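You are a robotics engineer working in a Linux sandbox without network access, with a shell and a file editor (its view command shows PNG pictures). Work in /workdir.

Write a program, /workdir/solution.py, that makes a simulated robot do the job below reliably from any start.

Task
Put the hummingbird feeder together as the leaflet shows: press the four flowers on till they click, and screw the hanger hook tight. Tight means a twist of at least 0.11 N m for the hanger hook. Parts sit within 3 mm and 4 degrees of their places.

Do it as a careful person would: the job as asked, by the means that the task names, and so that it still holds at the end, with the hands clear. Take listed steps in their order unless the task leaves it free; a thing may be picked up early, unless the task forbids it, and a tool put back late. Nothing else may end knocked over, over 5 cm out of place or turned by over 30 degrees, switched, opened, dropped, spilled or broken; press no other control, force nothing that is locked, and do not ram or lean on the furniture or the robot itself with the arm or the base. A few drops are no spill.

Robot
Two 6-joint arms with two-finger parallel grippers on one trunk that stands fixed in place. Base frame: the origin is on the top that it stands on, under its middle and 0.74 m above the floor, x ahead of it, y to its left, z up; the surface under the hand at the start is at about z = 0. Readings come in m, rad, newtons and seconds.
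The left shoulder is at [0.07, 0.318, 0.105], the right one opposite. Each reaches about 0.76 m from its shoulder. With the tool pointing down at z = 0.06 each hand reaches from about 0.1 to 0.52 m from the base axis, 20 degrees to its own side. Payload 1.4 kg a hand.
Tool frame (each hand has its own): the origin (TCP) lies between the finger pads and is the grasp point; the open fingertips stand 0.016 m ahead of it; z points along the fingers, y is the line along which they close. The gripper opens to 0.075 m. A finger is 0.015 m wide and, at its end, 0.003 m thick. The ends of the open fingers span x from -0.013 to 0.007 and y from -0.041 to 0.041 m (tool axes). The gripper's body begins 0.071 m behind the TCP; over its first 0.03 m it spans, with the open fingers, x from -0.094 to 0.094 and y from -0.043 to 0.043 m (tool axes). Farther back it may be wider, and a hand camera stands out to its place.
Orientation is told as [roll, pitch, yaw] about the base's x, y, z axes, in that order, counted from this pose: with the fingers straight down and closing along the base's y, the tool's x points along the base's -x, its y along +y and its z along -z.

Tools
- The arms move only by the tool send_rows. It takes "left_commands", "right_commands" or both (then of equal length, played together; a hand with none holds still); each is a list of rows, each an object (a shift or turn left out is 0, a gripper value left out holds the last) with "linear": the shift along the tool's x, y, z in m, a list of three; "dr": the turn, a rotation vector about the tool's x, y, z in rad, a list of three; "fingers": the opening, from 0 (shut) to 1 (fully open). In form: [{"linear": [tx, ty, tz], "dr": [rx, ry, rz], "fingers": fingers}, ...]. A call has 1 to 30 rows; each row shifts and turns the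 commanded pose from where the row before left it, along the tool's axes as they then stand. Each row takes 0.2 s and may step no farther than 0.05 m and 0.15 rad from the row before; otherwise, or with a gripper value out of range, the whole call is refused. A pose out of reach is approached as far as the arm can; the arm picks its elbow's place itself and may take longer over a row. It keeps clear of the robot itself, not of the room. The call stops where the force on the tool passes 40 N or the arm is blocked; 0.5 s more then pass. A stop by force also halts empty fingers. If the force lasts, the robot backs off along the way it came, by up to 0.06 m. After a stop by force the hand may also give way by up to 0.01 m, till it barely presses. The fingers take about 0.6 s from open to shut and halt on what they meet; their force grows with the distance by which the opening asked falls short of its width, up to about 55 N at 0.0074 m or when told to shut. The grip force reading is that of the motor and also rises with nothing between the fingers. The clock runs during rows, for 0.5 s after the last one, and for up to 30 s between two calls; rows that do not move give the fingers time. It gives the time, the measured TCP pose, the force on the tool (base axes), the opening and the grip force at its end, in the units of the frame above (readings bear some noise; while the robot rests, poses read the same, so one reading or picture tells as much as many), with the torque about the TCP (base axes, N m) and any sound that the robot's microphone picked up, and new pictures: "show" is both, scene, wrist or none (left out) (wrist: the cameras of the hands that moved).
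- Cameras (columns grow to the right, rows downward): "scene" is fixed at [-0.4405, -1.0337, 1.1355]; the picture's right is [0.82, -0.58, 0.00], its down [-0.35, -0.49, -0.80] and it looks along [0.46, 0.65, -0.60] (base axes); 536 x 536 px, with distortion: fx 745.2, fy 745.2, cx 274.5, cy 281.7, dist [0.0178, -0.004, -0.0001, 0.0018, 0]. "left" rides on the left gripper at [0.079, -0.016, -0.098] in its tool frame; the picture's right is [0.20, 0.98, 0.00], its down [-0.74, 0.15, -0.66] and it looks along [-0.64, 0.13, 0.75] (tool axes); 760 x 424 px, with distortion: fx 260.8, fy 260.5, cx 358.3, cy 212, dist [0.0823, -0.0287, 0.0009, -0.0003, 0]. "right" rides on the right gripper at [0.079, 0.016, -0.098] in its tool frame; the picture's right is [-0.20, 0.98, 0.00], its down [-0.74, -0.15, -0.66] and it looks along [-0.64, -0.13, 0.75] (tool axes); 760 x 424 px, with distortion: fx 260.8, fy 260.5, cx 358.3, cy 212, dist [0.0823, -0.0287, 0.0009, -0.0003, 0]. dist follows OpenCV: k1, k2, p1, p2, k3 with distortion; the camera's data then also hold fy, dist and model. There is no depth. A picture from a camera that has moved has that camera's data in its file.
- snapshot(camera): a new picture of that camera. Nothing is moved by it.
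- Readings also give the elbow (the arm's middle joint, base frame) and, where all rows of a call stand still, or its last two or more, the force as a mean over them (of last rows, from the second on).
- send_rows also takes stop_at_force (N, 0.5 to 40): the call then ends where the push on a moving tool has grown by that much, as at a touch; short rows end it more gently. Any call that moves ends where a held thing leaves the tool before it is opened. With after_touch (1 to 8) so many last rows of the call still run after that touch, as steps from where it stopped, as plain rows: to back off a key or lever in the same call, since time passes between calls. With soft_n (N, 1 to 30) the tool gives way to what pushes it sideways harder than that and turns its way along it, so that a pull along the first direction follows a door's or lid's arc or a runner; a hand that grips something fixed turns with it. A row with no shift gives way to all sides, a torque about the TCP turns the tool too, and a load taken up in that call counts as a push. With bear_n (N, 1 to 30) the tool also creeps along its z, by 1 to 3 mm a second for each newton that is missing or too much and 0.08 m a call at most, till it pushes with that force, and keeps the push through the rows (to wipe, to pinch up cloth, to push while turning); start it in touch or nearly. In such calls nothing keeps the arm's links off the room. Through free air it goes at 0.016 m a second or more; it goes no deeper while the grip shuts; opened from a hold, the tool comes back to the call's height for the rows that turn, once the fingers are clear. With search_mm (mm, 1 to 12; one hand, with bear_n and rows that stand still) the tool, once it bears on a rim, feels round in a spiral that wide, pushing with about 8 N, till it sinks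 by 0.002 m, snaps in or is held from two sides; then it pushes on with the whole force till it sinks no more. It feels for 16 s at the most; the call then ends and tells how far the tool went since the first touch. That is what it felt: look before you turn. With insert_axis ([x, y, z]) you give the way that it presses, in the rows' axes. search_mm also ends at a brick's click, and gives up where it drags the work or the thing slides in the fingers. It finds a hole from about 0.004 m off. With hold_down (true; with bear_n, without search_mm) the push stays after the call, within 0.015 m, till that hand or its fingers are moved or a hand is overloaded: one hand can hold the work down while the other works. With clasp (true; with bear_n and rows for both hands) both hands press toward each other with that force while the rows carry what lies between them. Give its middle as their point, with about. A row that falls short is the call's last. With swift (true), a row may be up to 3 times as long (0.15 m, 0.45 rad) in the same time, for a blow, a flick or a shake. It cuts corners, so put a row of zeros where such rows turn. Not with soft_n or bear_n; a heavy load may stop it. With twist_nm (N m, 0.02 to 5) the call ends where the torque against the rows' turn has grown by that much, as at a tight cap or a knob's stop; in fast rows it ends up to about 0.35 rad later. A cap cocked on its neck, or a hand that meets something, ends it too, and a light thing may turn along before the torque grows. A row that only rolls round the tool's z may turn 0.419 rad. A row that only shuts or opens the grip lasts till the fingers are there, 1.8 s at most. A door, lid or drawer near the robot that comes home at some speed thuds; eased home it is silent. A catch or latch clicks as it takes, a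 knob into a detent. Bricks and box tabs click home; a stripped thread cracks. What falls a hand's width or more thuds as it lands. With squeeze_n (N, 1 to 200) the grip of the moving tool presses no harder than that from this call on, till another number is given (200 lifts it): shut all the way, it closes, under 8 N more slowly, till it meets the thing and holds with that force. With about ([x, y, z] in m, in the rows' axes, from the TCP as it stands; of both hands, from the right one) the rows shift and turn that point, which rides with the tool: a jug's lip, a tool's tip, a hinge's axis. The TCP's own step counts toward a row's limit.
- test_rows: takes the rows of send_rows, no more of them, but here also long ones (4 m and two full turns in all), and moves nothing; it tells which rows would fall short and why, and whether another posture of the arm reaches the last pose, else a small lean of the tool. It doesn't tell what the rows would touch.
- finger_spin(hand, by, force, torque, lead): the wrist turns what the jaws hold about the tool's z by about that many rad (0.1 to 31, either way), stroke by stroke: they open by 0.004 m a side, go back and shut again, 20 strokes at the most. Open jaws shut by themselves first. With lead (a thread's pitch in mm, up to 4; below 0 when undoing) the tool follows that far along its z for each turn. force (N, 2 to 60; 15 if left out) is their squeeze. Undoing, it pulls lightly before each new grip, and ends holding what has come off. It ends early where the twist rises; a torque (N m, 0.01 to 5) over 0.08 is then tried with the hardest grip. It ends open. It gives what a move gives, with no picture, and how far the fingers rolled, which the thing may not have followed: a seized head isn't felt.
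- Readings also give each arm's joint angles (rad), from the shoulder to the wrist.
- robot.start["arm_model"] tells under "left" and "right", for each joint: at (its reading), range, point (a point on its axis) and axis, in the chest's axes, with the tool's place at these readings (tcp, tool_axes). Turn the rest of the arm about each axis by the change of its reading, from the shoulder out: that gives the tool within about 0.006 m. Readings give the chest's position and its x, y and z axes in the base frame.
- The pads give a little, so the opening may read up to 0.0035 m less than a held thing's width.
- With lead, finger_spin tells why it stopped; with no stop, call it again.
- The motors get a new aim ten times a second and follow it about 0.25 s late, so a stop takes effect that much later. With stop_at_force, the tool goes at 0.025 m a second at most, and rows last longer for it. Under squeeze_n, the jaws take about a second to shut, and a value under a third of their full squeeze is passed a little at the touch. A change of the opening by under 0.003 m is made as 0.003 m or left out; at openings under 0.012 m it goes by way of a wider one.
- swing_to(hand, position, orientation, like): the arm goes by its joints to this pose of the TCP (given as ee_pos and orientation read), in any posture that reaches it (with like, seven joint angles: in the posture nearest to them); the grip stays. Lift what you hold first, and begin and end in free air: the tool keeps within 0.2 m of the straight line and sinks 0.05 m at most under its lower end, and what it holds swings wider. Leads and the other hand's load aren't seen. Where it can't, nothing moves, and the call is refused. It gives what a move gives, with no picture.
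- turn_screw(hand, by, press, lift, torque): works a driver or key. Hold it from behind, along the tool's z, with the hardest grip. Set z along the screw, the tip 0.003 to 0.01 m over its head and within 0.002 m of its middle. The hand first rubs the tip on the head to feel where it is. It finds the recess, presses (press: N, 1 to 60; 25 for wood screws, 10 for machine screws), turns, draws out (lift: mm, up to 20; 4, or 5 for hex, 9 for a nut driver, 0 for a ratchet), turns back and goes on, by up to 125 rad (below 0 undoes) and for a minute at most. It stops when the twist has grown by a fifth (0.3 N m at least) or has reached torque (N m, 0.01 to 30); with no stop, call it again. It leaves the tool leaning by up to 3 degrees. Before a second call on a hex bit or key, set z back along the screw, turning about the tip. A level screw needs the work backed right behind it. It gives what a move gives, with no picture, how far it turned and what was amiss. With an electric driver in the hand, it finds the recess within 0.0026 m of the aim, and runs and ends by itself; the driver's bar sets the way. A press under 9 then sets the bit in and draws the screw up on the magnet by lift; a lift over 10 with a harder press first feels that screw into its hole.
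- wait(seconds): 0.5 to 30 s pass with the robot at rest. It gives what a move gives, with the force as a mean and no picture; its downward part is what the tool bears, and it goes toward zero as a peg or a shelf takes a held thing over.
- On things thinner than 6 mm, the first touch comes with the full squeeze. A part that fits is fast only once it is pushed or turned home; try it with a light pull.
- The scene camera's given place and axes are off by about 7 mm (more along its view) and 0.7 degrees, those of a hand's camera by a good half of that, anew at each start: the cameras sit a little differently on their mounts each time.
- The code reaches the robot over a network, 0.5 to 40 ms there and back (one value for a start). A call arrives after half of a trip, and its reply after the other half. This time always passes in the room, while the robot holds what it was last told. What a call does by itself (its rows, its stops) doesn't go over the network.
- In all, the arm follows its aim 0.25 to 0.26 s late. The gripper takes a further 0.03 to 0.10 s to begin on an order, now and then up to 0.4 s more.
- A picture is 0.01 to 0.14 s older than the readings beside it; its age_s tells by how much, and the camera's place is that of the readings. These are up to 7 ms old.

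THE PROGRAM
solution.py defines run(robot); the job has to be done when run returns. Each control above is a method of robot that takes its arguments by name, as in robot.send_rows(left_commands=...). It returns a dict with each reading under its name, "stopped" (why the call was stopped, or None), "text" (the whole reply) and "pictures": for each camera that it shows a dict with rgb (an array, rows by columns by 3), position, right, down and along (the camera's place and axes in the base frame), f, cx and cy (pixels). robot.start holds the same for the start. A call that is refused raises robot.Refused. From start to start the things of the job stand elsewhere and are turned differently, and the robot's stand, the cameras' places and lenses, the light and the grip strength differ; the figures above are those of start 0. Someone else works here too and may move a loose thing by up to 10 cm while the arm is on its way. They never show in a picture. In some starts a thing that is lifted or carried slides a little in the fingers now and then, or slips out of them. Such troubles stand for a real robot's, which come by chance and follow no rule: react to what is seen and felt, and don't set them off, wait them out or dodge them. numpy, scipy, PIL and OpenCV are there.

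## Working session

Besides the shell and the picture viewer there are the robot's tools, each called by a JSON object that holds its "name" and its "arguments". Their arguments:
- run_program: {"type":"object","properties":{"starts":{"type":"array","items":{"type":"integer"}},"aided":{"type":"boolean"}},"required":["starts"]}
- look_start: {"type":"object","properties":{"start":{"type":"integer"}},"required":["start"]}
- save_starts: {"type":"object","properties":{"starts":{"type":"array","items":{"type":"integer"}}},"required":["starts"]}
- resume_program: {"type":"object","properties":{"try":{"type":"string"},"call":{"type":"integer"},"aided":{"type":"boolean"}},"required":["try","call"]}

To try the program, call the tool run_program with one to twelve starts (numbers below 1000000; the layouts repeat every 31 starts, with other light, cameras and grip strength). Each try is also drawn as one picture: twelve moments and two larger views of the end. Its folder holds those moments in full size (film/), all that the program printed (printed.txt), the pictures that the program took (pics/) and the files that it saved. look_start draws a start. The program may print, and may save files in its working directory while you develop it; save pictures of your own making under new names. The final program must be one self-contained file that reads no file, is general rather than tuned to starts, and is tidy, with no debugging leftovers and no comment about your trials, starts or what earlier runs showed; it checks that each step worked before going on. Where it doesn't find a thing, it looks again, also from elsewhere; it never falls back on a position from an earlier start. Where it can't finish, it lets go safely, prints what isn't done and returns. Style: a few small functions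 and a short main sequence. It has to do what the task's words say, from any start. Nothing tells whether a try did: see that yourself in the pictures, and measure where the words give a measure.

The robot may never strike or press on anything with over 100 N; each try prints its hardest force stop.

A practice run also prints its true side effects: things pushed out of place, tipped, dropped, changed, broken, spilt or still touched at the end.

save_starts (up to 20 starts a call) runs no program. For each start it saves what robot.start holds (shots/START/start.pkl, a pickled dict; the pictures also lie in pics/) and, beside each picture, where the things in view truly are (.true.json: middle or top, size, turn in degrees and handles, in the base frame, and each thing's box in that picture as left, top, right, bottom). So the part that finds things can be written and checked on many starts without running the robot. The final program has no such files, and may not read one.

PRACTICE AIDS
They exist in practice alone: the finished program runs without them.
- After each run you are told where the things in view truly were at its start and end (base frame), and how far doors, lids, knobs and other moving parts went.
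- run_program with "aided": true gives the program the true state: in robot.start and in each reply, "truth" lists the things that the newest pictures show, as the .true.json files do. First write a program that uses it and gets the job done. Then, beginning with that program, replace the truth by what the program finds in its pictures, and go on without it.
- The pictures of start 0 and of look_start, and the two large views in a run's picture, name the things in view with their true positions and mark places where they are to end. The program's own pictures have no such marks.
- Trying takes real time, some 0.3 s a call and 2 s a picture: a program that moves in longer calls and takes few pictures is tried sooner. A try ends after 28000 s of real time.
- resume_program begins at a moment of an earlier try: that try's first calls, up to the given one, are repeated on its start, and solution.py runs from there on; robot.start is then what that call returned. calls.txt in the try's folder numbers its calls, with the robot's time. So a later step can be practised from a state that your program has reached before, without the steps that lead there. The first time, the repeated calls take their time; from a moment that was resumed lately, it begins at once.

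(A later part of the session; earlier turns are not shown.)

```bash
cd /workdir; f(){ sed -E 's/ +/ /g; s/ dish \[[^]]*\]//' | cut -c1-150; }; awk '/checkpoint p2/{c++} /checkpoint trouble call 1063/{exit} c>=3' runs/035_start91/log.txt | grep -v "down [0-9]\|^found\|vantage\|press\|barred\|held\|spot feeder 0\|placed\|^    [a-z]* [a-z]* \[\|^    feeder \[\|awkward" | f | head -90
```

```text
== checkpoint p2 call 525 t 858 cpu 153 real 1145
 take feeder flower left cost 4.99 pitch 30 [1.44 0.9 0.98 0.85 1.82 0.4 ] 0.05
 take feeder flower left cost 5.18 pitch 40 [ 1.28 0.95 0.91 0.94 1.02 -0.89] 0.05
 spot feeder flower 0.28 0.49 [ 0.5 -0.6 -0.1]
 spot feeder flower 0.22 0.49 [ 0.4 -1.8 -0.6]
 spot feeder flower 0.6 0.6 [-0.6 -3.6 -0.4]
 [552 917s] shut e[-0.4 -0.2 0.7] 0.4d f[-2 3 4] w28.4 | true z 0 tilt 0
 [567 938s] down -3 e[-0.2 2.4 1.4] 0.6d f[ 0 0 10] w28.4 | true z -1 tilt 6
 take feeder flower right cost 0.15 pitch 0 [ 1.14 0.34 1.84 0.93 1.54 -0.02] 0.05
 spot feeder flower 0.98 0.98 [-1.6 5. 0.8]
 [584 962s] shut e[ 0. -0.2 1.4] 0.7d f[0 2 6] w28.4 | true z 0 tilt 0
 [601 983s] down -4 e[-0.8 0.4 4.2] 0.4d f[0 1 9] w28.4 | true z 47 tilt 2 off [ 0 -1] t0
 [609 992s] done e[0. 0. 0.] 0.0d f[ 2 1 -4] w75.0 | true z 46 tilt 0 off [0 0] t0
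== checkpoint p3 call 609 t 992 cpu 160 real 1310
 take feeder flower right cost 0.18 pitch 0 [-0.6 0.27 1.94 0.91 1.57 -0.71] 0.05
 spot feeder flower 0.91 0.93 [ 2.2 -1.8 0.5]
 [622 1006s] shut e[ 1.1 1.1 -0.4] 0.3d f[-1 0 3] w28.2 | true z 0 tilt 1
 [639 1027s] down -4 e[-0.5 -0.3 4.1] 0.2d f[ 3 -1 8] w28.2 | true z 47 tilt 2 off [1 1] t0
 [647 1037s] done e[0. 0. 0.] 0.0d f[ 0 2 -4] w75.0 | true z 46 tilt 0 off [0 1] t0
== checkpoint p4 call 647 t 1037 cpu 163 real 1377
 take feeder flower right cost 0.16 pitch 0 [-0.92 -0.09 2.32 0.88 1.58 -0.25] 0.05
 spot feeder flower 0.97 0.97 [ 1.4 -0.1 0.8]
 [661 1052s] shut e[-0.5 0.4 -0.1] 0.4d f[0 2 6] w28.4 | true z 0 tilt 0
 [679 1076s] down -4 e[-0.4 -1.2 10.1] 0.4d f[ 1 0 14] w28.4 | true z 53 tilt 1 off [4 0] t0
 [688 1086s] down -4 e[-1.7 -0.6 4.1] 0.5d f[-2 0 8] w28.4 | true z 47 tilt 1 off [-1 0] t0
 [696 1095s] done e[0. 0. 0.] 0.0d f[ 0 2 -4] w75.0 | true z 46 tilt 0 off [-1 0] t0
== checkpoint p5 call 696 t 1095 cpu 165 real 1474
 take feeder flower left cost 4.76 pitch 20 [0.27 0.26 1.95 0.71 1.8 0.57] 0.05
 spot feeder flower 0.34 0.34 [1.1 1.1 0.4]
 spot feeder flower 0.36 0.36 [ 4.9 -0.4 -3.1]
 spot feeder flower 0.22 0.22 [ 2.2 -3. -0.3]
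Trouble: the feeder flower is not where it was.
== checkpoint trouble call 717 t 1118 cpu 169 real 1505
lower [ 48. 433.]; moat [-3. 4.]; hook [ 7. -10.]; 
== checkpoint p5 call 848 t 1331 cpu 206 real 1778
 take feeder flower left cost 4.95 pitch -10 [ 0.45 0.45 1.74 1.07 1.79 -1.32] 0.05
 spot feeder flower 0.51 0.51 [ 3.8 4.1 -0.8]
 spot feeder flower 0.35 0.35 [ 3.3 4.1 -1.9]
 take feeder flower left cost 38.24 pitch 30 [0.57 0.64 1.43 0.64 1.78 0.32] 0.05
 spot feeder flower 0.0 0 [0. 0. 0.3]
 spot feeder flower 0.44 0.53 [ 6.8 14.2 -6.1]
 spot feeder flower 0.0 0.13 [ -7.1 -14.5 -0.8]
 take feeder flower right cost 54.27 pitch 30 [0.65 0.79 1.16 0.72 1.84 0.48] 0.05
 spot feeder flower 0.68 0.69 [ 1.2 -0.1 2.8]
 [900 1411s] shut e[-5.2 1.8 34.4] 0.5d f[-2 2 8] w49.8 | true z 46 tilt 0 off [0 0] t0
 take feeder flower right cost 56.72 pitch 30 [0.65 0.79 1.14 0.73 1.84 0.48] 0.05
 spot feeder flower 0.56 0.59 [32.4 3.8 7.4]
 spot feeder flower 0.0 0 [ 0. 0. -0.9]
 spot feeder flower 0.0 0 [-0. -0. -0.9]
Trouble: the feeder flower is not where it was.
== checkpoint trouble call 921 t 1428 cpu 214 real 1879
lower [ 49. 435.]; moat [-2. 5.]; hook [ 8. -15.]; 
== checkpoint p5 call 1043 t 1633 cpu 257 real 2134
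 take feeder flower left cost 4.03 pitch -10 [0.05 0.46 1.73 1.07 1.44 1.41] 0.05
 spot feeder flower 0.29 0.29 [4.4 1.7 0.5]
 spot feeder flower 0.35 0.35 [2.7 3. 3.2]
 spot feeder flower 0.35 0.35 [ 2.2 3.6 -1.1]
Trouble: the feeder flower is not where it was.
```

View /workdir/runs/035_start91/film.png

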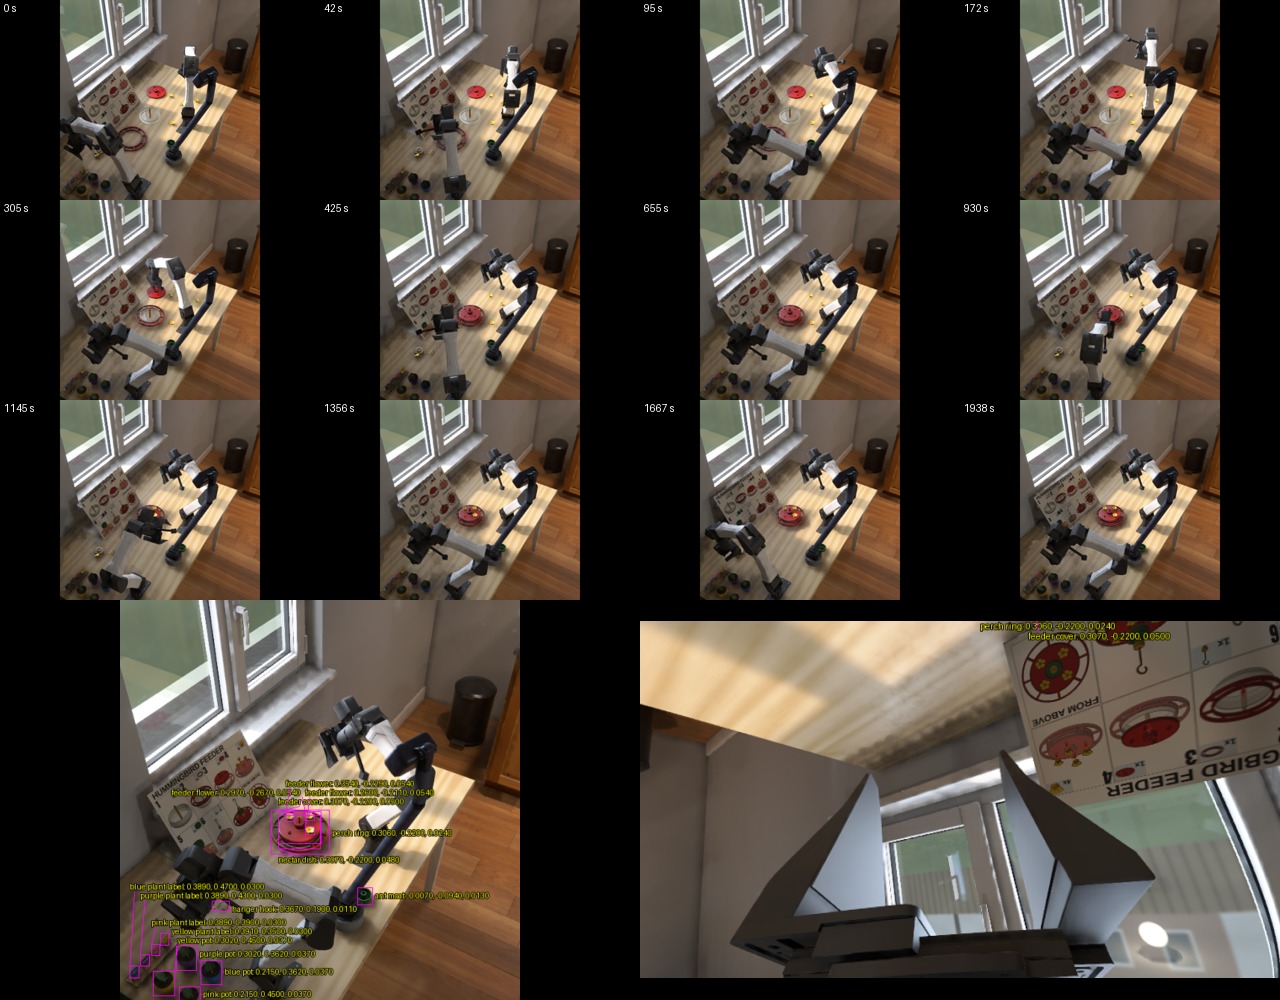

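```bash
cd /workdir; wc -l src/*.py dev/*.py dev/*.sh; cat src/a_geo.py src/b_shape.py
```

```text
    83 src/a_geo.py
   126 src/b_shape.py
   156 src/c_view.py
   290 src/d_arm.py
   211 src/e_scene.py
   324 src/f_bench.py
   303 src/g_task.py
   126 src/h_screw.py
    25 dev/at.py
    11 dev/calls.py
    19 dev/cm.py
    65 dev/ctl.py
    22 dev/d1.py
     6 dev/driver_full.py
     6 dev/ed.py
    14 dev/f1.py
    15 dev/f2.py
    28 dev/f3.py
    19 dev/f4.py
    81 dev/fing.py
    17 dev/fo.py
    16 dev/h1.py
    13 dev/hm.py
    16 dev/k1.py
    47 dev/kin.py
     7 dev/l1.py
     8 dev/l2.py
    30 dev/lay.py
    64 dev/lib.py
    16 dev/mont.py
    28 dev/oc.py
    34 dev/off.py
     4 dev/p1.py
     9 dev/p2.py
    10 dev/p3.py
    22 dev/p4.py
     6 dev/p5.py
    16 dev/pecks.py
    14 dev/pk.py
    21 dev/pl.py
    15 dev/r1.py
   108 dev/rec.py
    24 dev/s1.py
    14 dev/s2.py
    23 dev/s3.py
    19 dev/s4.py
    26 dev/s5.py
    29 dev/se.py
   116 dev/shapes.py
    73 dev/sil.py
    15 dev/sv.py
    17 dev/t1.py
    19 dev/t2.py
    23 dev/t3.py
     5 dev/t4.py
    22 dev/t5.py
    15 dev/t6.py
     6 dev/u1.py
    25 dev/u2.py
    14 dev/u3.py
    28 dev/u4.py
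    31 dev/u5.py
    26 dev/u6.py
    17 dev/v1.py
    58 dev/vis.py
     8 dev/mk.sh
     3 dev/tr.sh
  3107 total
from contextlib import suppress
from copy import copy
from dataclasses import dataclass, replace
from functools import cached_property, lru_cache
from itertools import chain, product

import cv2
import numpy as np
from scipy.linalg import block_diag
from scipy.spatial.transform import Rotation

norm, inv, rad = np.linalg.norm, np.linalg.inv, np.radians
UP = np.array([0., 0., 1.])
DOWN = np.diag([-1., 1., -1.])


# ---------------------------------------------------------------- poses (4 x 4 matrices)

def rot(vector):
    return cv2.Rodrigues(np.array(vector, float))[0]


def rotvec(matrix):
    return Rotation.from_matrix(matrix).as_rotvec()


def pose(place=(0, 0, 0), axes=np.eye(3)):
    result = np.eye(4)
    result[:3, :3], result[:3, 3] = axes, place
    return result


def moved(start, step):
    """The pose shifted by step[:3] and turned about its own origin by step[3:]."""
    return pose(start[:3, 3] + step[:3], rot(step[3:]) @ start[:3, :3])


def gap(start, end):
    """The step that takes one pose to the other."""
    return np.r_[end[:3, 3] - start[:3, 3], rotvec(end[:3, :3] @ start[:3, :3].T)]


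def apart(one, other):
    """How much two poses differ, with a turn counted at a lever of 0.1 m."""
    return norm(gap(one, other) * np.repeat([1, .1], 3))


def raised(start, height):
    return pose(height * UP) @ start


def spun(angle):
    return pose(axes=rot(angle * UP))


def turned(start, angle, about):
    """The pose turned about the upright through a place."""
    return pose(about) @ spun(angle) @ pose(-about) @ start


def apply(frame, points):
    """Points given in a frame, or in each of several frames, as seen from outside it."""
    return points @ frame[..., :3, :3].swapaxes(-1, -2) + (frame[:, None] if frame.ndim > 2 else frame)[..., :3, 3]


def from_bar(points, start, end):
    """How far points lie from the straight bar between two places."""
    way, bar = points - start, np.subtract(end, start)
    return norm(way - np.clip((way * bar).sum(-1) / (bar * bar).sum(-1), 0, 1)[..., None] * bar, axis=-1)


def heading(angle):
    return np.array([np.cos(angle), np.sin(angle), 0])


def bearing(vector):
    return np.arctan2(vector[1], vector[0])


def wrap(angle, period=2 * np.pi):
    return (angle + period / 2) % period - period / 2


# ---------------------------------------------------------------- shapes (given in mm, as convex pieces)

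def lathe(*profile, at=(0, 0), corners=32):
    turns = np.arange(corners) * 2 * np.pi / corners
    return np.concatenate([np.c_[at[0] + r * np.cos(turns), at[1] + r * np.sin(turns), np.full(corners, z)]
                           for r, z in profile]) / 1000


def band(inner, outer, low, high):
    cuts = lathe((inner, low), (outer, low), (inner, high), (outer, high), corners=64).reshape(4, -1, 3)
    return [np.r_[cuts[:, k - 1], cuts[:, k]] for k in range(64)]


def box(xs, ys, zs):
    return np.array([[x, y, z] for x in xs for y in ys for z in zs]) / 1000


def around(piece, count):
    return [piece @ rot(2 * np.pi * k / count * UP).T for k in range(count)]


def wire(radius, path):
    ball = lathe((.7 * radius, -.7 * radius), (radius, 0), (.7 * radius, .7 * radius), corners=8)
    return [np.r_[ball + a, ball + b] for a, b in zip(path, path[1:])]


def lifted(pieces, height):
    return [piece + height * UP for piece in pieces]


def jaws(opening):
    """Both fingers, from cuts along the tool's z: front edge, outer face, back edge, inner face."""
    cuts = [np.array([[front, 0, z], [front, outer, z], [back, inner, z]]) / 1000 + [0, opening / 2, 0]
            for z, front, outer, back, inner in FINGER]
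    return [np.r_[a, b] * [1, side, 1] for a, b in zip(cuts, cuts[1:]) for side in (1, -1)]


@lru_cache
def hand(opening):
    """Points all over the hand: fingers, palm, camera and wrist."""
    blocks = [box(np.linspace(-100, 7, 6), np.linspace(-75, 75, 7), (-67, -95)),
              box((50, 80, 105), (-38, 0, 38), (-85, -115)), box((-85, -44, 0), (-40, 0, 40), (-130, -180))]
    return np.concatenate(jaws(opening) + blocks)


@dataclass
class Grip:
    tips: float         # the height of the fingertips
    width: float
    gape: float         # the gap of the open fingers
    toll: float = 0


@dataclass(eq=False)
class Shape:
    name: str
    layers: list            # (colour or None, pieces); each layer hides those after it
    holes: list = ()        # rims of dark holes
    turns: tuple = (0,)     # turns about its axis, in degrees, from which a fit is started
    radius: float = 0
    vague: float = .003     # the share by which its size may seem to differ
    least: int = 25         # the fewest points of its outline that tell it from other things
    sign: tuple = ()        # to search by: colour, its contrast, inner and outer radius, heights
    grip: Grip = None
    seat: tuple = ()        # its height on the feeder, and the height at which it may first touch

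    @property
    def pieces(self):
        return [piece for _, pieces in self.layers for piece in pieces]


FINGER = [(16, 6.4, 2.5, -5.4, .1), (12, 6.3, 3.5, -9, 0), (2, 6.3, 5.2, -18.1, .15), (-11, 6.5, 7.4, -29.8, .9),
          (-25, 6.6, 13, -42.5, 1.7), (-40, 6.6, 19.3, -56.1, 2.7), (-71, 6.6, 32, -84, 4.6)]
PALM = box((7, -90), (-80, 80), (-45, -90))
LEDGE, RIM, BRIM, FLAT, HUB, PEG, TIP, CROWN = .018, .04, .0353, .0109, .0285, .0182, .096, .117
BANDS = band(93, 98, 0, 10.5) + band(68.2, 72, 0, 10.3)
LID = [lathe((72, 0), (72, 8.7), (69.5, 10.9), corners=64), lathe((16, 10), (16, 27.5), (15, 28.5))]
LID += around(lathe((5, 10), (5, 18.2), at=(47.6, 0), corners=12), 4)
PORTS = around(lathe((1.75, 18.2), at=(47.6, 0), corners=12), 4)
ROD = [lathe((4.7, 2.3), (4.7, 88.7)), lathe((2.8, 85), (2.8, 95), (2, 96))]
LOOP = [(.0133 * np.cos(a), 0, .1018 + .0133 * np.sin(a)) for a in np.linspace(-.8, 3.73, 10)]

DISH = Shape('nectar dish', [('yellow', ROD),
                             ('pale', [lathe((62, 0), (67, 15), corners=64),
                                       lathe((72.5, 14.4), (72.5, 18), corners=64),
                                       lathe((67.3, 18), (67.3, 40), corners=64)])],
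             radius=.0725, sign=('yellow', .2, 0, .005, (.02, .045, .07)), grip=Grip(.065, .0095, .04))
RING = Shape('perch ring', [('red', BANDS + around(box((70, 94), (-3, 3), (2.4, 8.3)), 8))], turns=range(0, 45, 9),
             radius=.098, sign=('red', .33, .068, .098, (.006,)), grip=Grip(.002, .0045, .021), seat=(LEDGE, RIM))
COVER = Shape('feeder cover', [('red', LID)], [lathe((5.7, 28.5), corners=12)] + PORTS, turns=range(0, 90, 10),
              radius=.072, sign=('red', .33, 0, .072, (.008,)), grip=Grip(.0135, .0325, .052), seat=(BRIM, TIP))
FLOWER = Shape('feeder flower', [('yellow', [lathe((8.85, 0), (8.85, 12))]
                                  + around(lathe((6.55, 14.8), (6.55, 15.8), at=(9.4, 0)), 5))],
               [lathe((1.7, 11.5), corners=12)], turns=range(0, 72, 18),
               radius=.015, vague=.008, sign=('yellow', .33, 0, .015, (.012,)), grip=Grip(.004, .028, .05),
               seat=(BRIM + FLAT, BRIM + PEG))
MOAT = Shape('ant moat', [('green', [lathe((24.6, 0), (25.5, 23), corners=48), lathe((9.5, 20), (9.5, 25.5))])],
             [lathe((5.7, 25.5), corners=12)],
             radius=.0255, vague=.015, sign=('green', .33, 0, .026, (.013,)), grip=Grip(.007, .05, .075), seat=(BRIM + HUB, TIP))
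HOOK = Shape('hanger hook', [('yellow', [lathe((7.8, 0), (7.8, 15)), lathe((8, 11.5), (12.4, 13), (12.4, 26), (2, 30.5))]
                              + wire(1.75, [(0, 0, .025), (0, 0, .0845)] + LOOP))], turns=range(0, 360, 30),
             radius=.016, least=90, sign=('yellow', .2, 0, .013, (.014,)), grip=Grip(.003, .003, .024), seat=(TIP - .002, TIP))
STANDING = replace(HOOK, sign=('yellow', .2, 0, .012, (.012, .024)), grip=Grip(.079, .003, .045))


def ports(fitted):
    """The rims of the cover's ports that have no flower yet; fitted holds each part's shape and pose on the dish."""
    rims = [apply(seat, port) for shape, seat in fitted if shape is COVER for port in PORTS]
    flowers = [seat[:2, 3] for shape, seat in fitted if shape is FLOWER]
    return [rim for rim in rims if all(norm(rim[0, :2] - at) > .02 for at in flowers)]


def assembly(fitted):
    """The feeder's shape with these parts on the dish."""
    def placed(kind):
        return [apply(seat, piece) for shape, seat in fitted if shape is kind for piece in shape.pieces]

    covered = bool(placed(COVER))
    floor = max([0] + [piece[:, 2].max() for piece in placed(COVER) + placed(MOAT)])
    rod = [np.maximum(piece, (-1, -1, floor)) for piece in ROD if piece[:, 2].max() > floor]
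    layers = [(None, placed(STANDING)[2:]), ('yellow', placed(STANDING)[:2] or rod), ('green', placed(MOAT)),
              ('yellow', placed(FLOWER)), ('red', placed(COVER) + lifted(BANDS, LEDGE) if covered else placed(RING))]
    return Shape('feeder', [layer for layer in layers if layer[1]], ports(fitted), sorted(range(-40, 50, 10), key=abs),
                 radius=RING.radius, sign=('red', .3, 0 if covered else .068, .098, (.028,)), grip=DISH.grip)
```

```bash
cd /workdir; cat src/c_view.py src/d_arm.py
```

```text
# ---------------------------------------------------------------- pictures

SWELL = .5      # pixels by which blur may move an outline


@dataclass
class Fit:
    frame: np.ndarray           # the pose in the camera's frame
    share: float                # how much of the outline lies on edges
    information: np.ndarray     # what the picture alone tells of the pose
    pull: np.ndarray            # how hard it pulls the pose away from the guess


def sample(image, pixels):
    """Values at pixel places given as rows x columns x 2; NaN outside the picture."""
    return cv2.remap(image, pixels.astype(np.float32), None, cv2.INTER_LINEAR,
                     borderMode=cv2.BORDER_CONSTANT, borderValue=(np.nan,) * 4)


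def grown(mask, pixels):
    return cv2.dilate(mask, np.ones((2 * pixels + 1,) * 2, np.uint8))


class Picture:
    """A hand camera's picture, to which shapes can be fitted."""

    def __init__(self, data):
        self.data, self.lens = data, data['dist']
        self.focus, self.centre = np.array([data['f'], data['fy']]), np.array([data['cx'], data['cy']])

    @property
    @lru_cache(2)
    def maps(self):
        """The smoothed picture, and how much each pixel has of each part's colour."""
        rgb = cv2.GaussianBlur(self.data['rgb'].astype(np.float32), (0, 0), .7)
        log = np.log(cv2.GaussianBlur(rgb, (0, 0), .7) + 12)
        red, blue = log[..., 0] - log[..., 1], log[..., 2] - log[..., 1]
        return dict(rgb=rgb, red=np.minimum(red + .8 * blue, .45), green=np.minimum(-2 * red, .2),
                    yellow=np.minimum(-blue, .8), pale=np.minimum(2 * (blue - red), 0), dark=-log[..., 0])

    def project(self, points):
        """Pixels of points given in the camera's frame."""
        flat = points[..., :2] / np.maximum(points[..., 2:], 1e-3)
        x, y = flat[..., 0], flat[..., 1]
        r2 = np.minimum(x * x + y * y, 3)
        k1, k2, p1, p2 = self.lens[:4]
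        skew = np.stack([2 * p1 * x * y + p2 * (r2 + 2 * x * x), p1 * (r2 + 2 * y * y) + 2 * p2 * x * y], -1)
        return (flat * (1 + k1 * r2 + k2 * r2 * r2)[..., None] + skew) * self.focus + self.centre

    def paint(self, pieces, frame):
        """The mask of convex pieces that stand at a pose in the camera's frame, and their edges."""
        mask, edges, first = np.zeros(self.data['rgb'].shape[:2], np.uint8), [np.zeros((0, 2), int)], 0
        points = apply(frame, np.concatenate(pieces))
        pixels = self.project(points).astype(np.float32)
        for piece in pieces:
            ahead = first + np.flatnonzero(points[first:first + len(piece), 2] > .01)
            first += len(piece)
            if len(ahead) > 2:
                hull = ahead[cv2.convexHull(pixels[ahead], returnPoints=False)[:, 0]]
                cv2.fillConvexPoly(mask, np.round(pixels[hull] * 16).astype(np.int32), 1, 8, 4)
                edges.append(np.array([hull, hull[np.arange(1 - len(hull), 1)]]).T)
        return mask.astype(np.float32), np.concatenate(edges), pixels

    def outline(self, pieces, frame, hidden):
        """Points along the visible outline of the pieces, their pixels and outward normals, and the mask."""
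        mask, edges, pixels = self.paint(pieces, frame)
        along = pixels[edges[:, 1]] - pixels[edges[:, 0]]
        length = np.clip(norm(along, axis=1), 1e-6, 500).astype(float)
        ends = np.r_[0, np.cumsum(length)]
        at = np.arange(1, ends[-1] - .1, 2 + ends[-1] / 5000)
        k = np.searchsorted(ends, at) - 1
        share = ((at - ends[k]) / length[k])[:, None]
        corners = np.concatenate(pieces)
        points = corners[edges[k, 0]] * (1 - share) + corners[edges[k, 1]] * share
        pixels, normals = self.project(apply(frame, points)), along[k, ::-1] * [1, -1] / length[k, None]
        if not len(k):
            return points, pixels, normals, mask
        outside = sample(mask + hidden, pixels[:, None] + np.array([[1.7], [3]]) * normals[:, None])
        seen = (outside < .5).all(1) & (sample(hidden, pixels[:, None])[:, 0] < .5)
        self.dev = edges[k][seen], share[seen]  # DEV
        return points[seen], pixels[seen], normals[seen], mask

    def edges(self, colour, pixels, normals, reach):
        """How far along each normal the colour ends; NaN where it does not end within reach."""
        steps = np.arange(-reach - 1.5, reach + 1.6, .5)
        lines = pixels[:, None] + steps[:, None] * normals[:, None]
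        beside = normals[:, None, ::-1] * [1, -1]
        level = sum(sample(self.maps[colour], lines + side * beside) for side in (-1, 0, 1)) / 3
        fall = np.maximum(np.nan_to_num(level[:, :-4] - level[:, 4:]), 0)
        found = fall.max(1) > .06
        fall = np.sqrt(fall) * np.exp(-(steps[2:-2] / max(reach, 4)) ** 2 / 3)
        if reach <= 2:
            rgb = np.nan_to_num(sum(sample(self.maps['rgb'], lines + side * beside) for side in (-1, 0, 1)))
            level = (rgb * (rgb[:, :1] - rgb[:, -1:])).sum(2)
            fall = fall * (level[:, :-4] - level[:, 4:])
        k = fall[:, 1:-1].argmax(1) + 1
        before, peak, after = (fall[np.arange(len(k)), k + i] for i in (-1, 0, 1))
        fine = np.clip((before - after) / np.minimum(before - 2 * peak + after, -1e-9), -2, 2) / 4
        return np.where(found, steps[2:-2][k] + fine, np.nan)

    def spot(self, rim, reach):
        """The shift in pixels that brings a hole's rim onto a dark spot; NaN if there is none."""
        steps = np.linspace(-reach, reach, 21)
        shifts = np.stack(np.meshgrid(steps, steps), -1).reshape(-1, 1, 2)
        spokes = rim - rim.mean(0)
        margin = spokes * (.2 + 1 / norm(spokes, axis=1, keepdims=True))
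        inner, outer = (sample(self.maps['dark'], rim + shifts + side * margin) for side in (-1, 1))
        score = np.nan_to_num((inner - outer).mean(1) + (inner.min(1) - outer.max(1)))
        return shifts[score.argmax(), 0] if score.max() > .15 else np.full(2, np.nan)

    def match(self, shape, frame, hidden, reach):
        """How far the picture's features lie from a shape's, and how a step of its pose moves them.

        The slope's last two columns are for blur, which swells the outline, and for an error in size.
        """
        rows = [np.zeros((0, 9))]
        for hole in shape.holes:
            rim = self.project(apply(frame, hole))
            if (sample(hidden, rim[None]) < .5).all() and np.ptp(rim, axis=0).max() > 3:
                middle = [hole.mean(0)] * 2
                found = np.c_[middle, np.eye(2), self.spot(rim, reach), self.project(apply(frame, middle)), [0, 0]]
                rows.append(np.tile(found, (8, 1)))
        for colour, pieces in shape.layers:
            points, pixels, normals, mask = self.outline(pieces, frame, hidden)
            hidden = hidden + grown(mask, 2)
            if colour and len(points):
                off = self.edges(colour, pixels, normals, reach)
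                rows.append(np.c_[points, normals, off, pixels, np.ones(len(off))])
        rows = np.concatenate(rows)
        self.dev_rows = rows  # DEV
        arms = rows[:, :3] @ frame[:3, :3].T
        nudged = self.project((arms + frame[:3, 3])[:, None] + 1e-5 * np.eye(3))
        slope = ((nudged - rows[:, None, 6:8]) * rows[:, None, 3:5]).sum(2) / 1e-5
        return rows[:, 5], np.c_[slope, np.cross(arms, slope), rows[:, 8], (arms * slope).sum(1)]

    def fit(self, shape, guess, doubt, hidden, reaches, start=None):
        """Fit a shape's pose in the camera's frame; doubt is the covariance of the guess."""
        frame = guess if start is None else start
        prior = block_diag(inv(doubt), SWELL ** -2, shape.vague ** -2)
        for reach in reaches:
            off, slope = self.match(shape, frame, hidden, reach)
            total, found = len(off), np.isfinite(off)
            if found.sum() < 12:
                return Fit(guess, 0, np.zeros((6, 6)), np.zeros(6))
            off, slope, step, drift = off[found], slope[found], np.zeros(8), np.r_[gap(guess, frame), 0, 0]
            for scale in reach * np.array([1, .6, .4, .3, .25, .25]):
                weight = 1 / (1 + ((off - slope @ step) / scale) ** 2) / (scale ** 2 * (2 + total / 40))
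                told = slope.T @ (weight[:, None] * slope)
                step = np.linalg.solve(told + prior, slope.T @ (weight * off) - prior @ drift)
            frame = moved(frame, step[:6])
        self.dev_swell = step[6]  # DEV
        share = (np.abs(off - slope @ step) < 1).sum() / max(total, shape.least)
        told = told[:6, :6] - told[:6, 6:] @ inv((told + prior)[6:, 6:]) @ told[6:, :6]
        return Fit(frame, share, told, inv(doubt) @ gap(guess, frame))


# ---------------------------------------------------------------- the arms

JOINTS = [0, 1, 3, 4, 5, 6]                                     # the third listed joint is fixed
PLAY = np.array([[-.006, 0, -.023, -.024, -.019, -.015],        # how far friction holds a joint back, each way
                 [.006, 0, .016, .021, .019, .015]])
LOADED = np.outer([-.085, .07], [0, 1, 0, 0, 0, 0])             # and how much more for each metre of lever
STIFFNESS = np.array([80, 80, 80, 10, 10, 10])                  # N m for each rad
BACKLASH = np.array([.004, .0013, .001, .0022, .0022, .003])    # between a motor and its link
SAG = np.array([0, .035, .02, .035, .025, 0])                   # rad for each metre of lever
ERRORS = np.repeat([.035, .002, .006, .0015, .004], [6, 3, 3, 3, 3])   # spread: joints, base, flange
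MOUNTS = dict(left=pose((.0787, -.0162, -.0974), rot((-.5995, -.488, 1.3035))),
              right=pose((.0787, .0162, -.0974), rot((-.5149, -.6325, 1.6897))))
REST = np.array([-.3, -.6, 1.7, 1.35, 1.57, 0])
MAST = [((0, 0, 0), (0, 0, .025), .065), ((.05, 0, 0), (-.18, 0, .6), .03)]     # ends, and radius with a margin


class Trouble(Exception):
    """A step did not work out as it should have."""


class Stop(Trouble):
    """An arm was stopped on its way."""


class Slip(Trouble):
    """What was between the fingers has left them."""


class Arm:
    """One arm, steered by its joint angles, with a model of how its tool differs from the readings."""

    def __init__(self, robot, hand):
        self.robot, self.hand, self.side = robot, hand, 1 if hand == 'left' else -1
        model, chest = robot.start['arm_model'][hand], np.array(robot.start['chest position'])
        self.zero, self.limits, axes, points = (
            np.array(model[key])[JOINTS] for key in ('at', 'range', 'axis', 'point'))
        self.axes, self.points = axes / norm(axes, axis=1, keepdims=True), points + chest
        self.twists = np.zeros((6, 4, 4))
        self.twists[:, :3, :3] = np.cross(np.eye(3), self.axes[:, None])
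        self.twists[:, :3, 3] = np.cross(self.points, self.axes)
        self.end = pose(model['tcp'] + chest, rot(rotvec(np.transpose(model['tool_axes']))))
        self.base = self.points[0] * [1, 1, 0]
        self.errors, self.bias, self.mount, self.aim = np.zeros(len(ERRORS)), 0 * PLAY, MOUNTS[hand], None
        self.load, self.held = None, None       # the part in the fingers, and its pose in the tool's frame
        self.hold, self.source = None, None     # the grip on that part, and the tool's pose where it was taken
        self.clicks = 0
        self.camera, self.barred = Picture(robot.start['pictures'][hand]), np.full((1, 6), 9.)
        self.read(robot.start)

    def links(self, joints):
        """The tool's pose as the motors tell it, and each joint's axis and place; for one posture or many."""
        angles = (joints - self.zero)[..., None, None]
        frames = np.eye(4) + np.sin(angles) * self.twists + (1 - np.cos(angles)) * (self.twists @ self.twists)
        for k in range(1, 6):
            frames[..., k, :, :] = frames[..., k - 1, :, :] @ frames[..., k, :, :]
        axes, points = ((frames[..., :3, :3] @ x[..., None])[..., 0] for x in (self.axes, self.points))
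        return frames[..., 5, :, :] @ self.end, axes, points + frames[..., :3, 3]

    def chain(self, joints):
        """The tool's pose as the motors tell it, and its Jacobian."""
        tool, axes, points = self.links(joints)
        return tool, np.concatenate([np.cross(axes, tool[..., None, :3, 3] - points), axes], -1).swapaxes(-1, -2)

    def wrist(self, joints):
        """Points all over the wrist and the forearm's end, at each of some postures."""
        points = self.links(joints)[2]
        points[:, 2] += .7 * (points[:, 3] - points[:, 2])
        return (points[:, 2:, None] + lathe((0, -42), (30, -30), (42, 0), corners=6)).reshape(len(joints), -1, 3)

    def cramp(self, joints, points):
        """By how much points of the tool come too near the mast and the arm itself, at each of some postures."""
        tools, _, places = self.links(joints)
        bars = [*MAST, (self.base + (0, -.08, .03), self.base + (0, .08, .03), .058), (places[:, 1:2], places[:, 2:3], .054)]
        return np.max([np.maximum(radius - from_bar(apply(tools, points), a, b).min(1), 0) for a, b, radius in bars], 0)

    def model(self, joints, lead=0, change=0):
        """The tool's true pose, with the aim ahead of the joints by lead, and its Jacobian."""
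        slope, errors = self.chain(joints)[1], self.errors + change
        bent = joints + errors[:6] - SAG * slope[..., 2, :] - BACKLASH * np.clip(lead / .008, -1, 1)
        return moved(np.eye(4), errors[6:12]) @ self.chain(bent)[0] @ moved(np.eye(4), errors[12:]), slope

    @staticmethod
    def invert(forward, goal, joints, count=6):
        """The joint angles for a pose, or for its place alone by the first three; NaN if there are none."""
        for _ in range(20):
            frame, slope = forward(joints)
            turn = np.cross(frame[..., :3, :3], goal[..., :3, :3], axis=-2).sum(-1) / 2
            miss = np.concatenate([goal[..., :3, 3] - frame[..., :3, 3], turn], -1)[..., :count, None]
            if abs(miss).max() < 2e-5:
                break
            slope = slope[..., :count, :] * (np.arange(6) < count)
            across = slope.swapaxes(-1, -2)
            step = np.linalg.solve(across @ slope + 1e-6 * np.eye(6), across @ miss)[..., 0]
            joints = joints + step / np.maximum(1, 2 * abs(step).max(-1, keepdims=True))
        error = abs(frame - goal)[..., 0 if count == 6 else 3:].max((-1, -2))
        return np.where(error[..., None] < 1e-3, joints, np.nan)

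    def reach(self, goals):
        """The joint angles that bring the tool to these poses; NaN where it is out of reach."""
        way = goals[..., :3, 3] - self.base
        guess = np.zeros(way.shape[:-1] + (6,)) + [0, .4, 1.4, 1.2, np.pi / 2, 0]
        guess[..., 0] = -self.side * np.arctan2(way[..., 1], way[..., 0])
        joints = self.invert(self.model, goals, guess)
        free = (self.margin(joints) > .04) & (norm(joints[..., None, :] - self.barred, axis=-1).min(-1) > .3)
        return np.where(free[..., None], joints, np.nan)

    def play(self, joints):
        return PLAY + self.bias + LOADED * max(abs(self.chain(joints)[1][2, 1]), .15)

    def margin(self, joints):
        return (np.ptp(self.limits, axis=1) / 2 - abs(joints - self.limits.mean(1))).min(-1)

    @property
    def tool(self):
        return self.model(self.joints, self.aim - self.joints)[0]

    def read(self, reply):
        self.reply, self.opening = reply, reply[self.hand + '_grip_width']
        self.clicks += 'snap' in reply.get('text', '')
        axes = Rotation.from_euler('xyz', reply[self.hand + '_orientation']).as_matrix() @ DOWN
        joints = np.array(reply[self.hand + '_joint angles'])[JOINTS]
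        finer = self.invert(self.chain, pose(reply[self.hand + '_ee_pos'], axes), joints)
        self.joints = finer if abs(finer - joints).max() < .02 else joints
        if self.aim is None:
            self.aim = self.joints

    def relax(self):
        """Put the aim where the joints are, so that it is known again."""
        self.aim = self.joints
        with suppress(self.robot.Refused):
            self.read(self.robot.swing_to(hand=self.hand, position=self.reply[self.hand + '_ee_pos'],
                                          orientation=self.reply[self.hand + '_orientation']))

    def rows(self, postures):
        frames = self.chain(np.array(postures))[0]
        steps = [gap(np.eye(4), inv(a) @ b) for a, b in zip(frames, frames[1:])]
        return [dict(linear=step[:3].tolist(), dr=step[3:].tolist()) for step in steps]

    def test(self, path):
        return self.robot.test_rows(**{self.hand + '_commands': self.rows([self.aim, *path])})['text']

    def allows(self, joints):
        """Whether the arm can take a posture without meeting the robot; if not, it is barred from plans."""
        if '7 (row' in self.test(np.linspace(self.aim, joints, 8)[1:]):
            print('   barred', joints.round(2))  # DEV
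            self.barred = np.r_[self.barred, [joints]]
            return False
        return True

    def call(self, rows):
        for first in range(0, len(rows), 30):
            self.read(self.robot.send_rows(**{self.hand + '_commands': rows[first:first + 30]}))
            if self.reply['stopped'] or 'out of reach' in self.reply['text']:
                reason = self.reply['stopped'] or 'out of reach'
                print([line for line in self.reply['text'].split('\n') if 'out of' in line])  # DEV
                if "robot's body" in self.reply['text']:
                    self.barred = np.r_[self.barred, [self.aim]]
                self.relax()
                raise (Slip if 'left the tool' in reason else Stop)(f'the {self.hand} arm was stopped: {reason}')

    def send(self, aims, opening=None, rest=1):
        """Lead the joints through these aims."""
        rows = []
        for aim in np.clip(aims, self.limits[:, 0] + .002, self.limits[:, 1] - .002):
            for count in range(2, 200):
                steps = self.rows(np.linspace(self.aim, aim, count))
                if all(norm(step['linear']) < .049 and norm(step['dr']) < .149 for step in steps):
                    break
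            rows, self.aim = rows + steps, aim
        if opening is not None:
            rows[0]['fingers'] = min(1., opening / .075)
        self.call(rows + [{}] * rest)

    def follow(self, path, pace=1., **options):
        """Ease the joints along a path, with the aim so far ahead as friction holds them back."""
        path = np.array([self.joints, *path])
        if np.isnan(path).any():
            raise Trouble(f'the {self.hand} arm cannot reach that far')
        steps = np.diff(path, axis=0)
        motion = (self.chain(path[1:])[1] @ steps[..., None])[..., 0]
        effort = np.max([norm(motion[:, :3], axis=1) / .04, norm(motion[:, 3:], axis=1) / .13,
                         abs(steps).max(1) / .13], 0)
        marks = np.r_[0, np.cumsum(effort + 1e-6)]
        shares = (1 - np.cos(np.linspace(0, np.pi, int(1.5 * marks[-1] / pace) + 3))) / 2
        path = np.transpose([np.interp(shares * marks[-1], marks, angles) for angles in path.T])
        lead, aims = self.aim - self.joints, []
        for last, joints in zip(path, path[1:]):
            lead = np.clip(lead + 12 * (joints - last), *self.play(joints))
            aims.append(joints + lead)
        self.send(aims, **options)
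        sliding = (lead == self.play(joints)) & ((self.joints - path[0]) * [[-1], [1]] > .005)
        self.bias = np.clip(self.bias + .4 * sliding * np.clip(joints - self.joints, -.01, .01), -.015, .015)

    def line(self, goal):
        """The joints' path for a straight way of the tool to a pose; it leans where the wrist is at its end."""
        def forward(joints):
            return self.model(joints, lead)

        start, path, lead = self.tool, [self.joints], self.aim - self.joints
        way = gap(start, goal)
        count = int(max(norm(way[:3]) / .02, norm(way[3:]) / .1)) + 1
        for share in np.arange(1, count + 1) / count:
            frame = moved(start, share * way)
            joints = self.invert(forward, frame, path[-1])
            if self.margin(joints) < .02:
                joints = self.invert(forward, frame, np.clip(joints, *(self.limits + [.02, -.02]).T), 3)
            path.append(joints)
            if np.isnan(joints).any():
                break
            lead = np.clip(lead + 12 * (joints - path[-2]), *self.play(joints))
        return path[1:]

    def move(self, goal, pace=.6, **options):
        """Take the tool straight to a pose; a stop just short of it will do."""
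        try:
            self.follow(self.line(goal), pace, **options)
        except Stop:
            if apart(self.tool, goal) > .012:
                raise

    def route(self, joints, height, near, dodges):
        """A path to a posture that keeps the tool this high, and this near the arm's base if it is long.

        At either end the tool may dodge the robot, by a step toward the middle of the arm's range.
        """
        def climb(posture, dodge):
            way = self.model(posture)[0][:3, 3] - self.base
            radius, angle, top = np.hypot(*way[:2]), bearing(way), max(way[2], height)
            wider, front = radius + np.clip(.24 - radius, 0, dodge), angle - np.clip(angle, *np.r_[-dodge, dodge] / radius)
            return [np.r_[radius, angle, way[2], posture],
                    np.r_[wider, front, way[2] + dodge / 4, posture],
                    np.r_[wider - .3 * (top - way[2]) * (radius > .4), front, top, posture],
                    np.r_[min(max(wider, .2), near), front, top, posture]]

        corners = climb(self.joints, dodges[0]) + climb(joints, dodges[1])[::-1]
        if abs(corners[0][1] - corners[-1][1]) < .45 and near > .3:
            del corners[3:5]
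        stops = np.concatenate([np.linspace(a, b, 9)[1:] for a, b in zip(corners, corners[1:])])
        goals = np.array([pose(self.base + r * heading(angle) + z * UP) for r, angle, z in stops[:, :3]])
        path = stops[:, 3:]
        for _ in range(4):
            wrist = np.clip(stops[:, 4:7].sum(1) - path[:, 1:3].sum(1), -1.45, 1.45)
            path = self.invert(self.model, goals, np.c_[path[:, :3], wrist, path[:, 4:]], 3)
        return np.array([*path[self.margin(path) > .02], joints])

    def travel(self, joints, height, **options):
        """Go to a posture by the first route that keeps the hand and its load clear of the robot."""
        points = np.concatenate([hand(.075), *self.cargo()])
        paths = [self.route(joints, height + more, near, dodges)
                 for *dodges, more, near in product((0, .08), (0, .08), (0, .08), (.34, .22, .15))]
        paths.sort(key=lambda path: round(1000 * (self.cramp(path, points) ** 2).sum(), 2))
        path = next((path for path in paths if 'would meet' not in self.test(path[1::2])), paths[0])
        if path is not paths[0] or self.cramp(path, points).max() > .002: print('   route', [p is path for p in paths].index(True), self.cramp(path, points).max().round(3))  # DEV
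        self.follow(path, **options)

    def strain(self, joints, force, point=(0, 0, 0)):
        """The aim with which a point of the tool presses straight down by this force at a posture."""
        tool, slope = self.chain(joints)
        bend = -force * (slope[2] + np.cross(slope[3:].T, tool[:3, :3] @ point)[:, 2]) / STIFFNESS
        return joints + bend + .7 * np.clip(bend, *self.play(joints))

    def grip(self, opening):
        self.call([dict(fingers=min(1., opening / .075))])

    def holds(self):
        return abs(self.opening - self.hold.width) < min(.005, .7 * self.hold.width)

    def cargo(self):
        """The pieces of the load, in the tool's frame."""
        return [apply(self.held, piece) for piece in self.load.shape.pieces] if self.load else []

    def screen(self, pieces=()):
        """The mask of what the hand and these pieces in it hide from its camera."""
        return grown(self.camera.paint([*jaws(self.opening), PALM, *pieces], inv(self.mount))[0], 3)

    def twist(self):
        """The torque of the wrist's motor, clockwise as seen from above."""
        wrench = np.r_[self.reply[self.hand + '_contact_force'], self.reply[self.hand + '_moment']]
        return self.side * wrench @ self.chain(self.joints)[1][:, 5]

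    def picture(self):
        """A picture from the hand's camera, taken once the arm stands still."""
        for _ in range(4):
            before = self.joints
            self.read(self.robot.wait(seconds=.5))
            if abs(self.joints - before).max() < .0015:
                break
        return self.robot.snapshot(camera=self.hand)['pictures'][self.hand]
```

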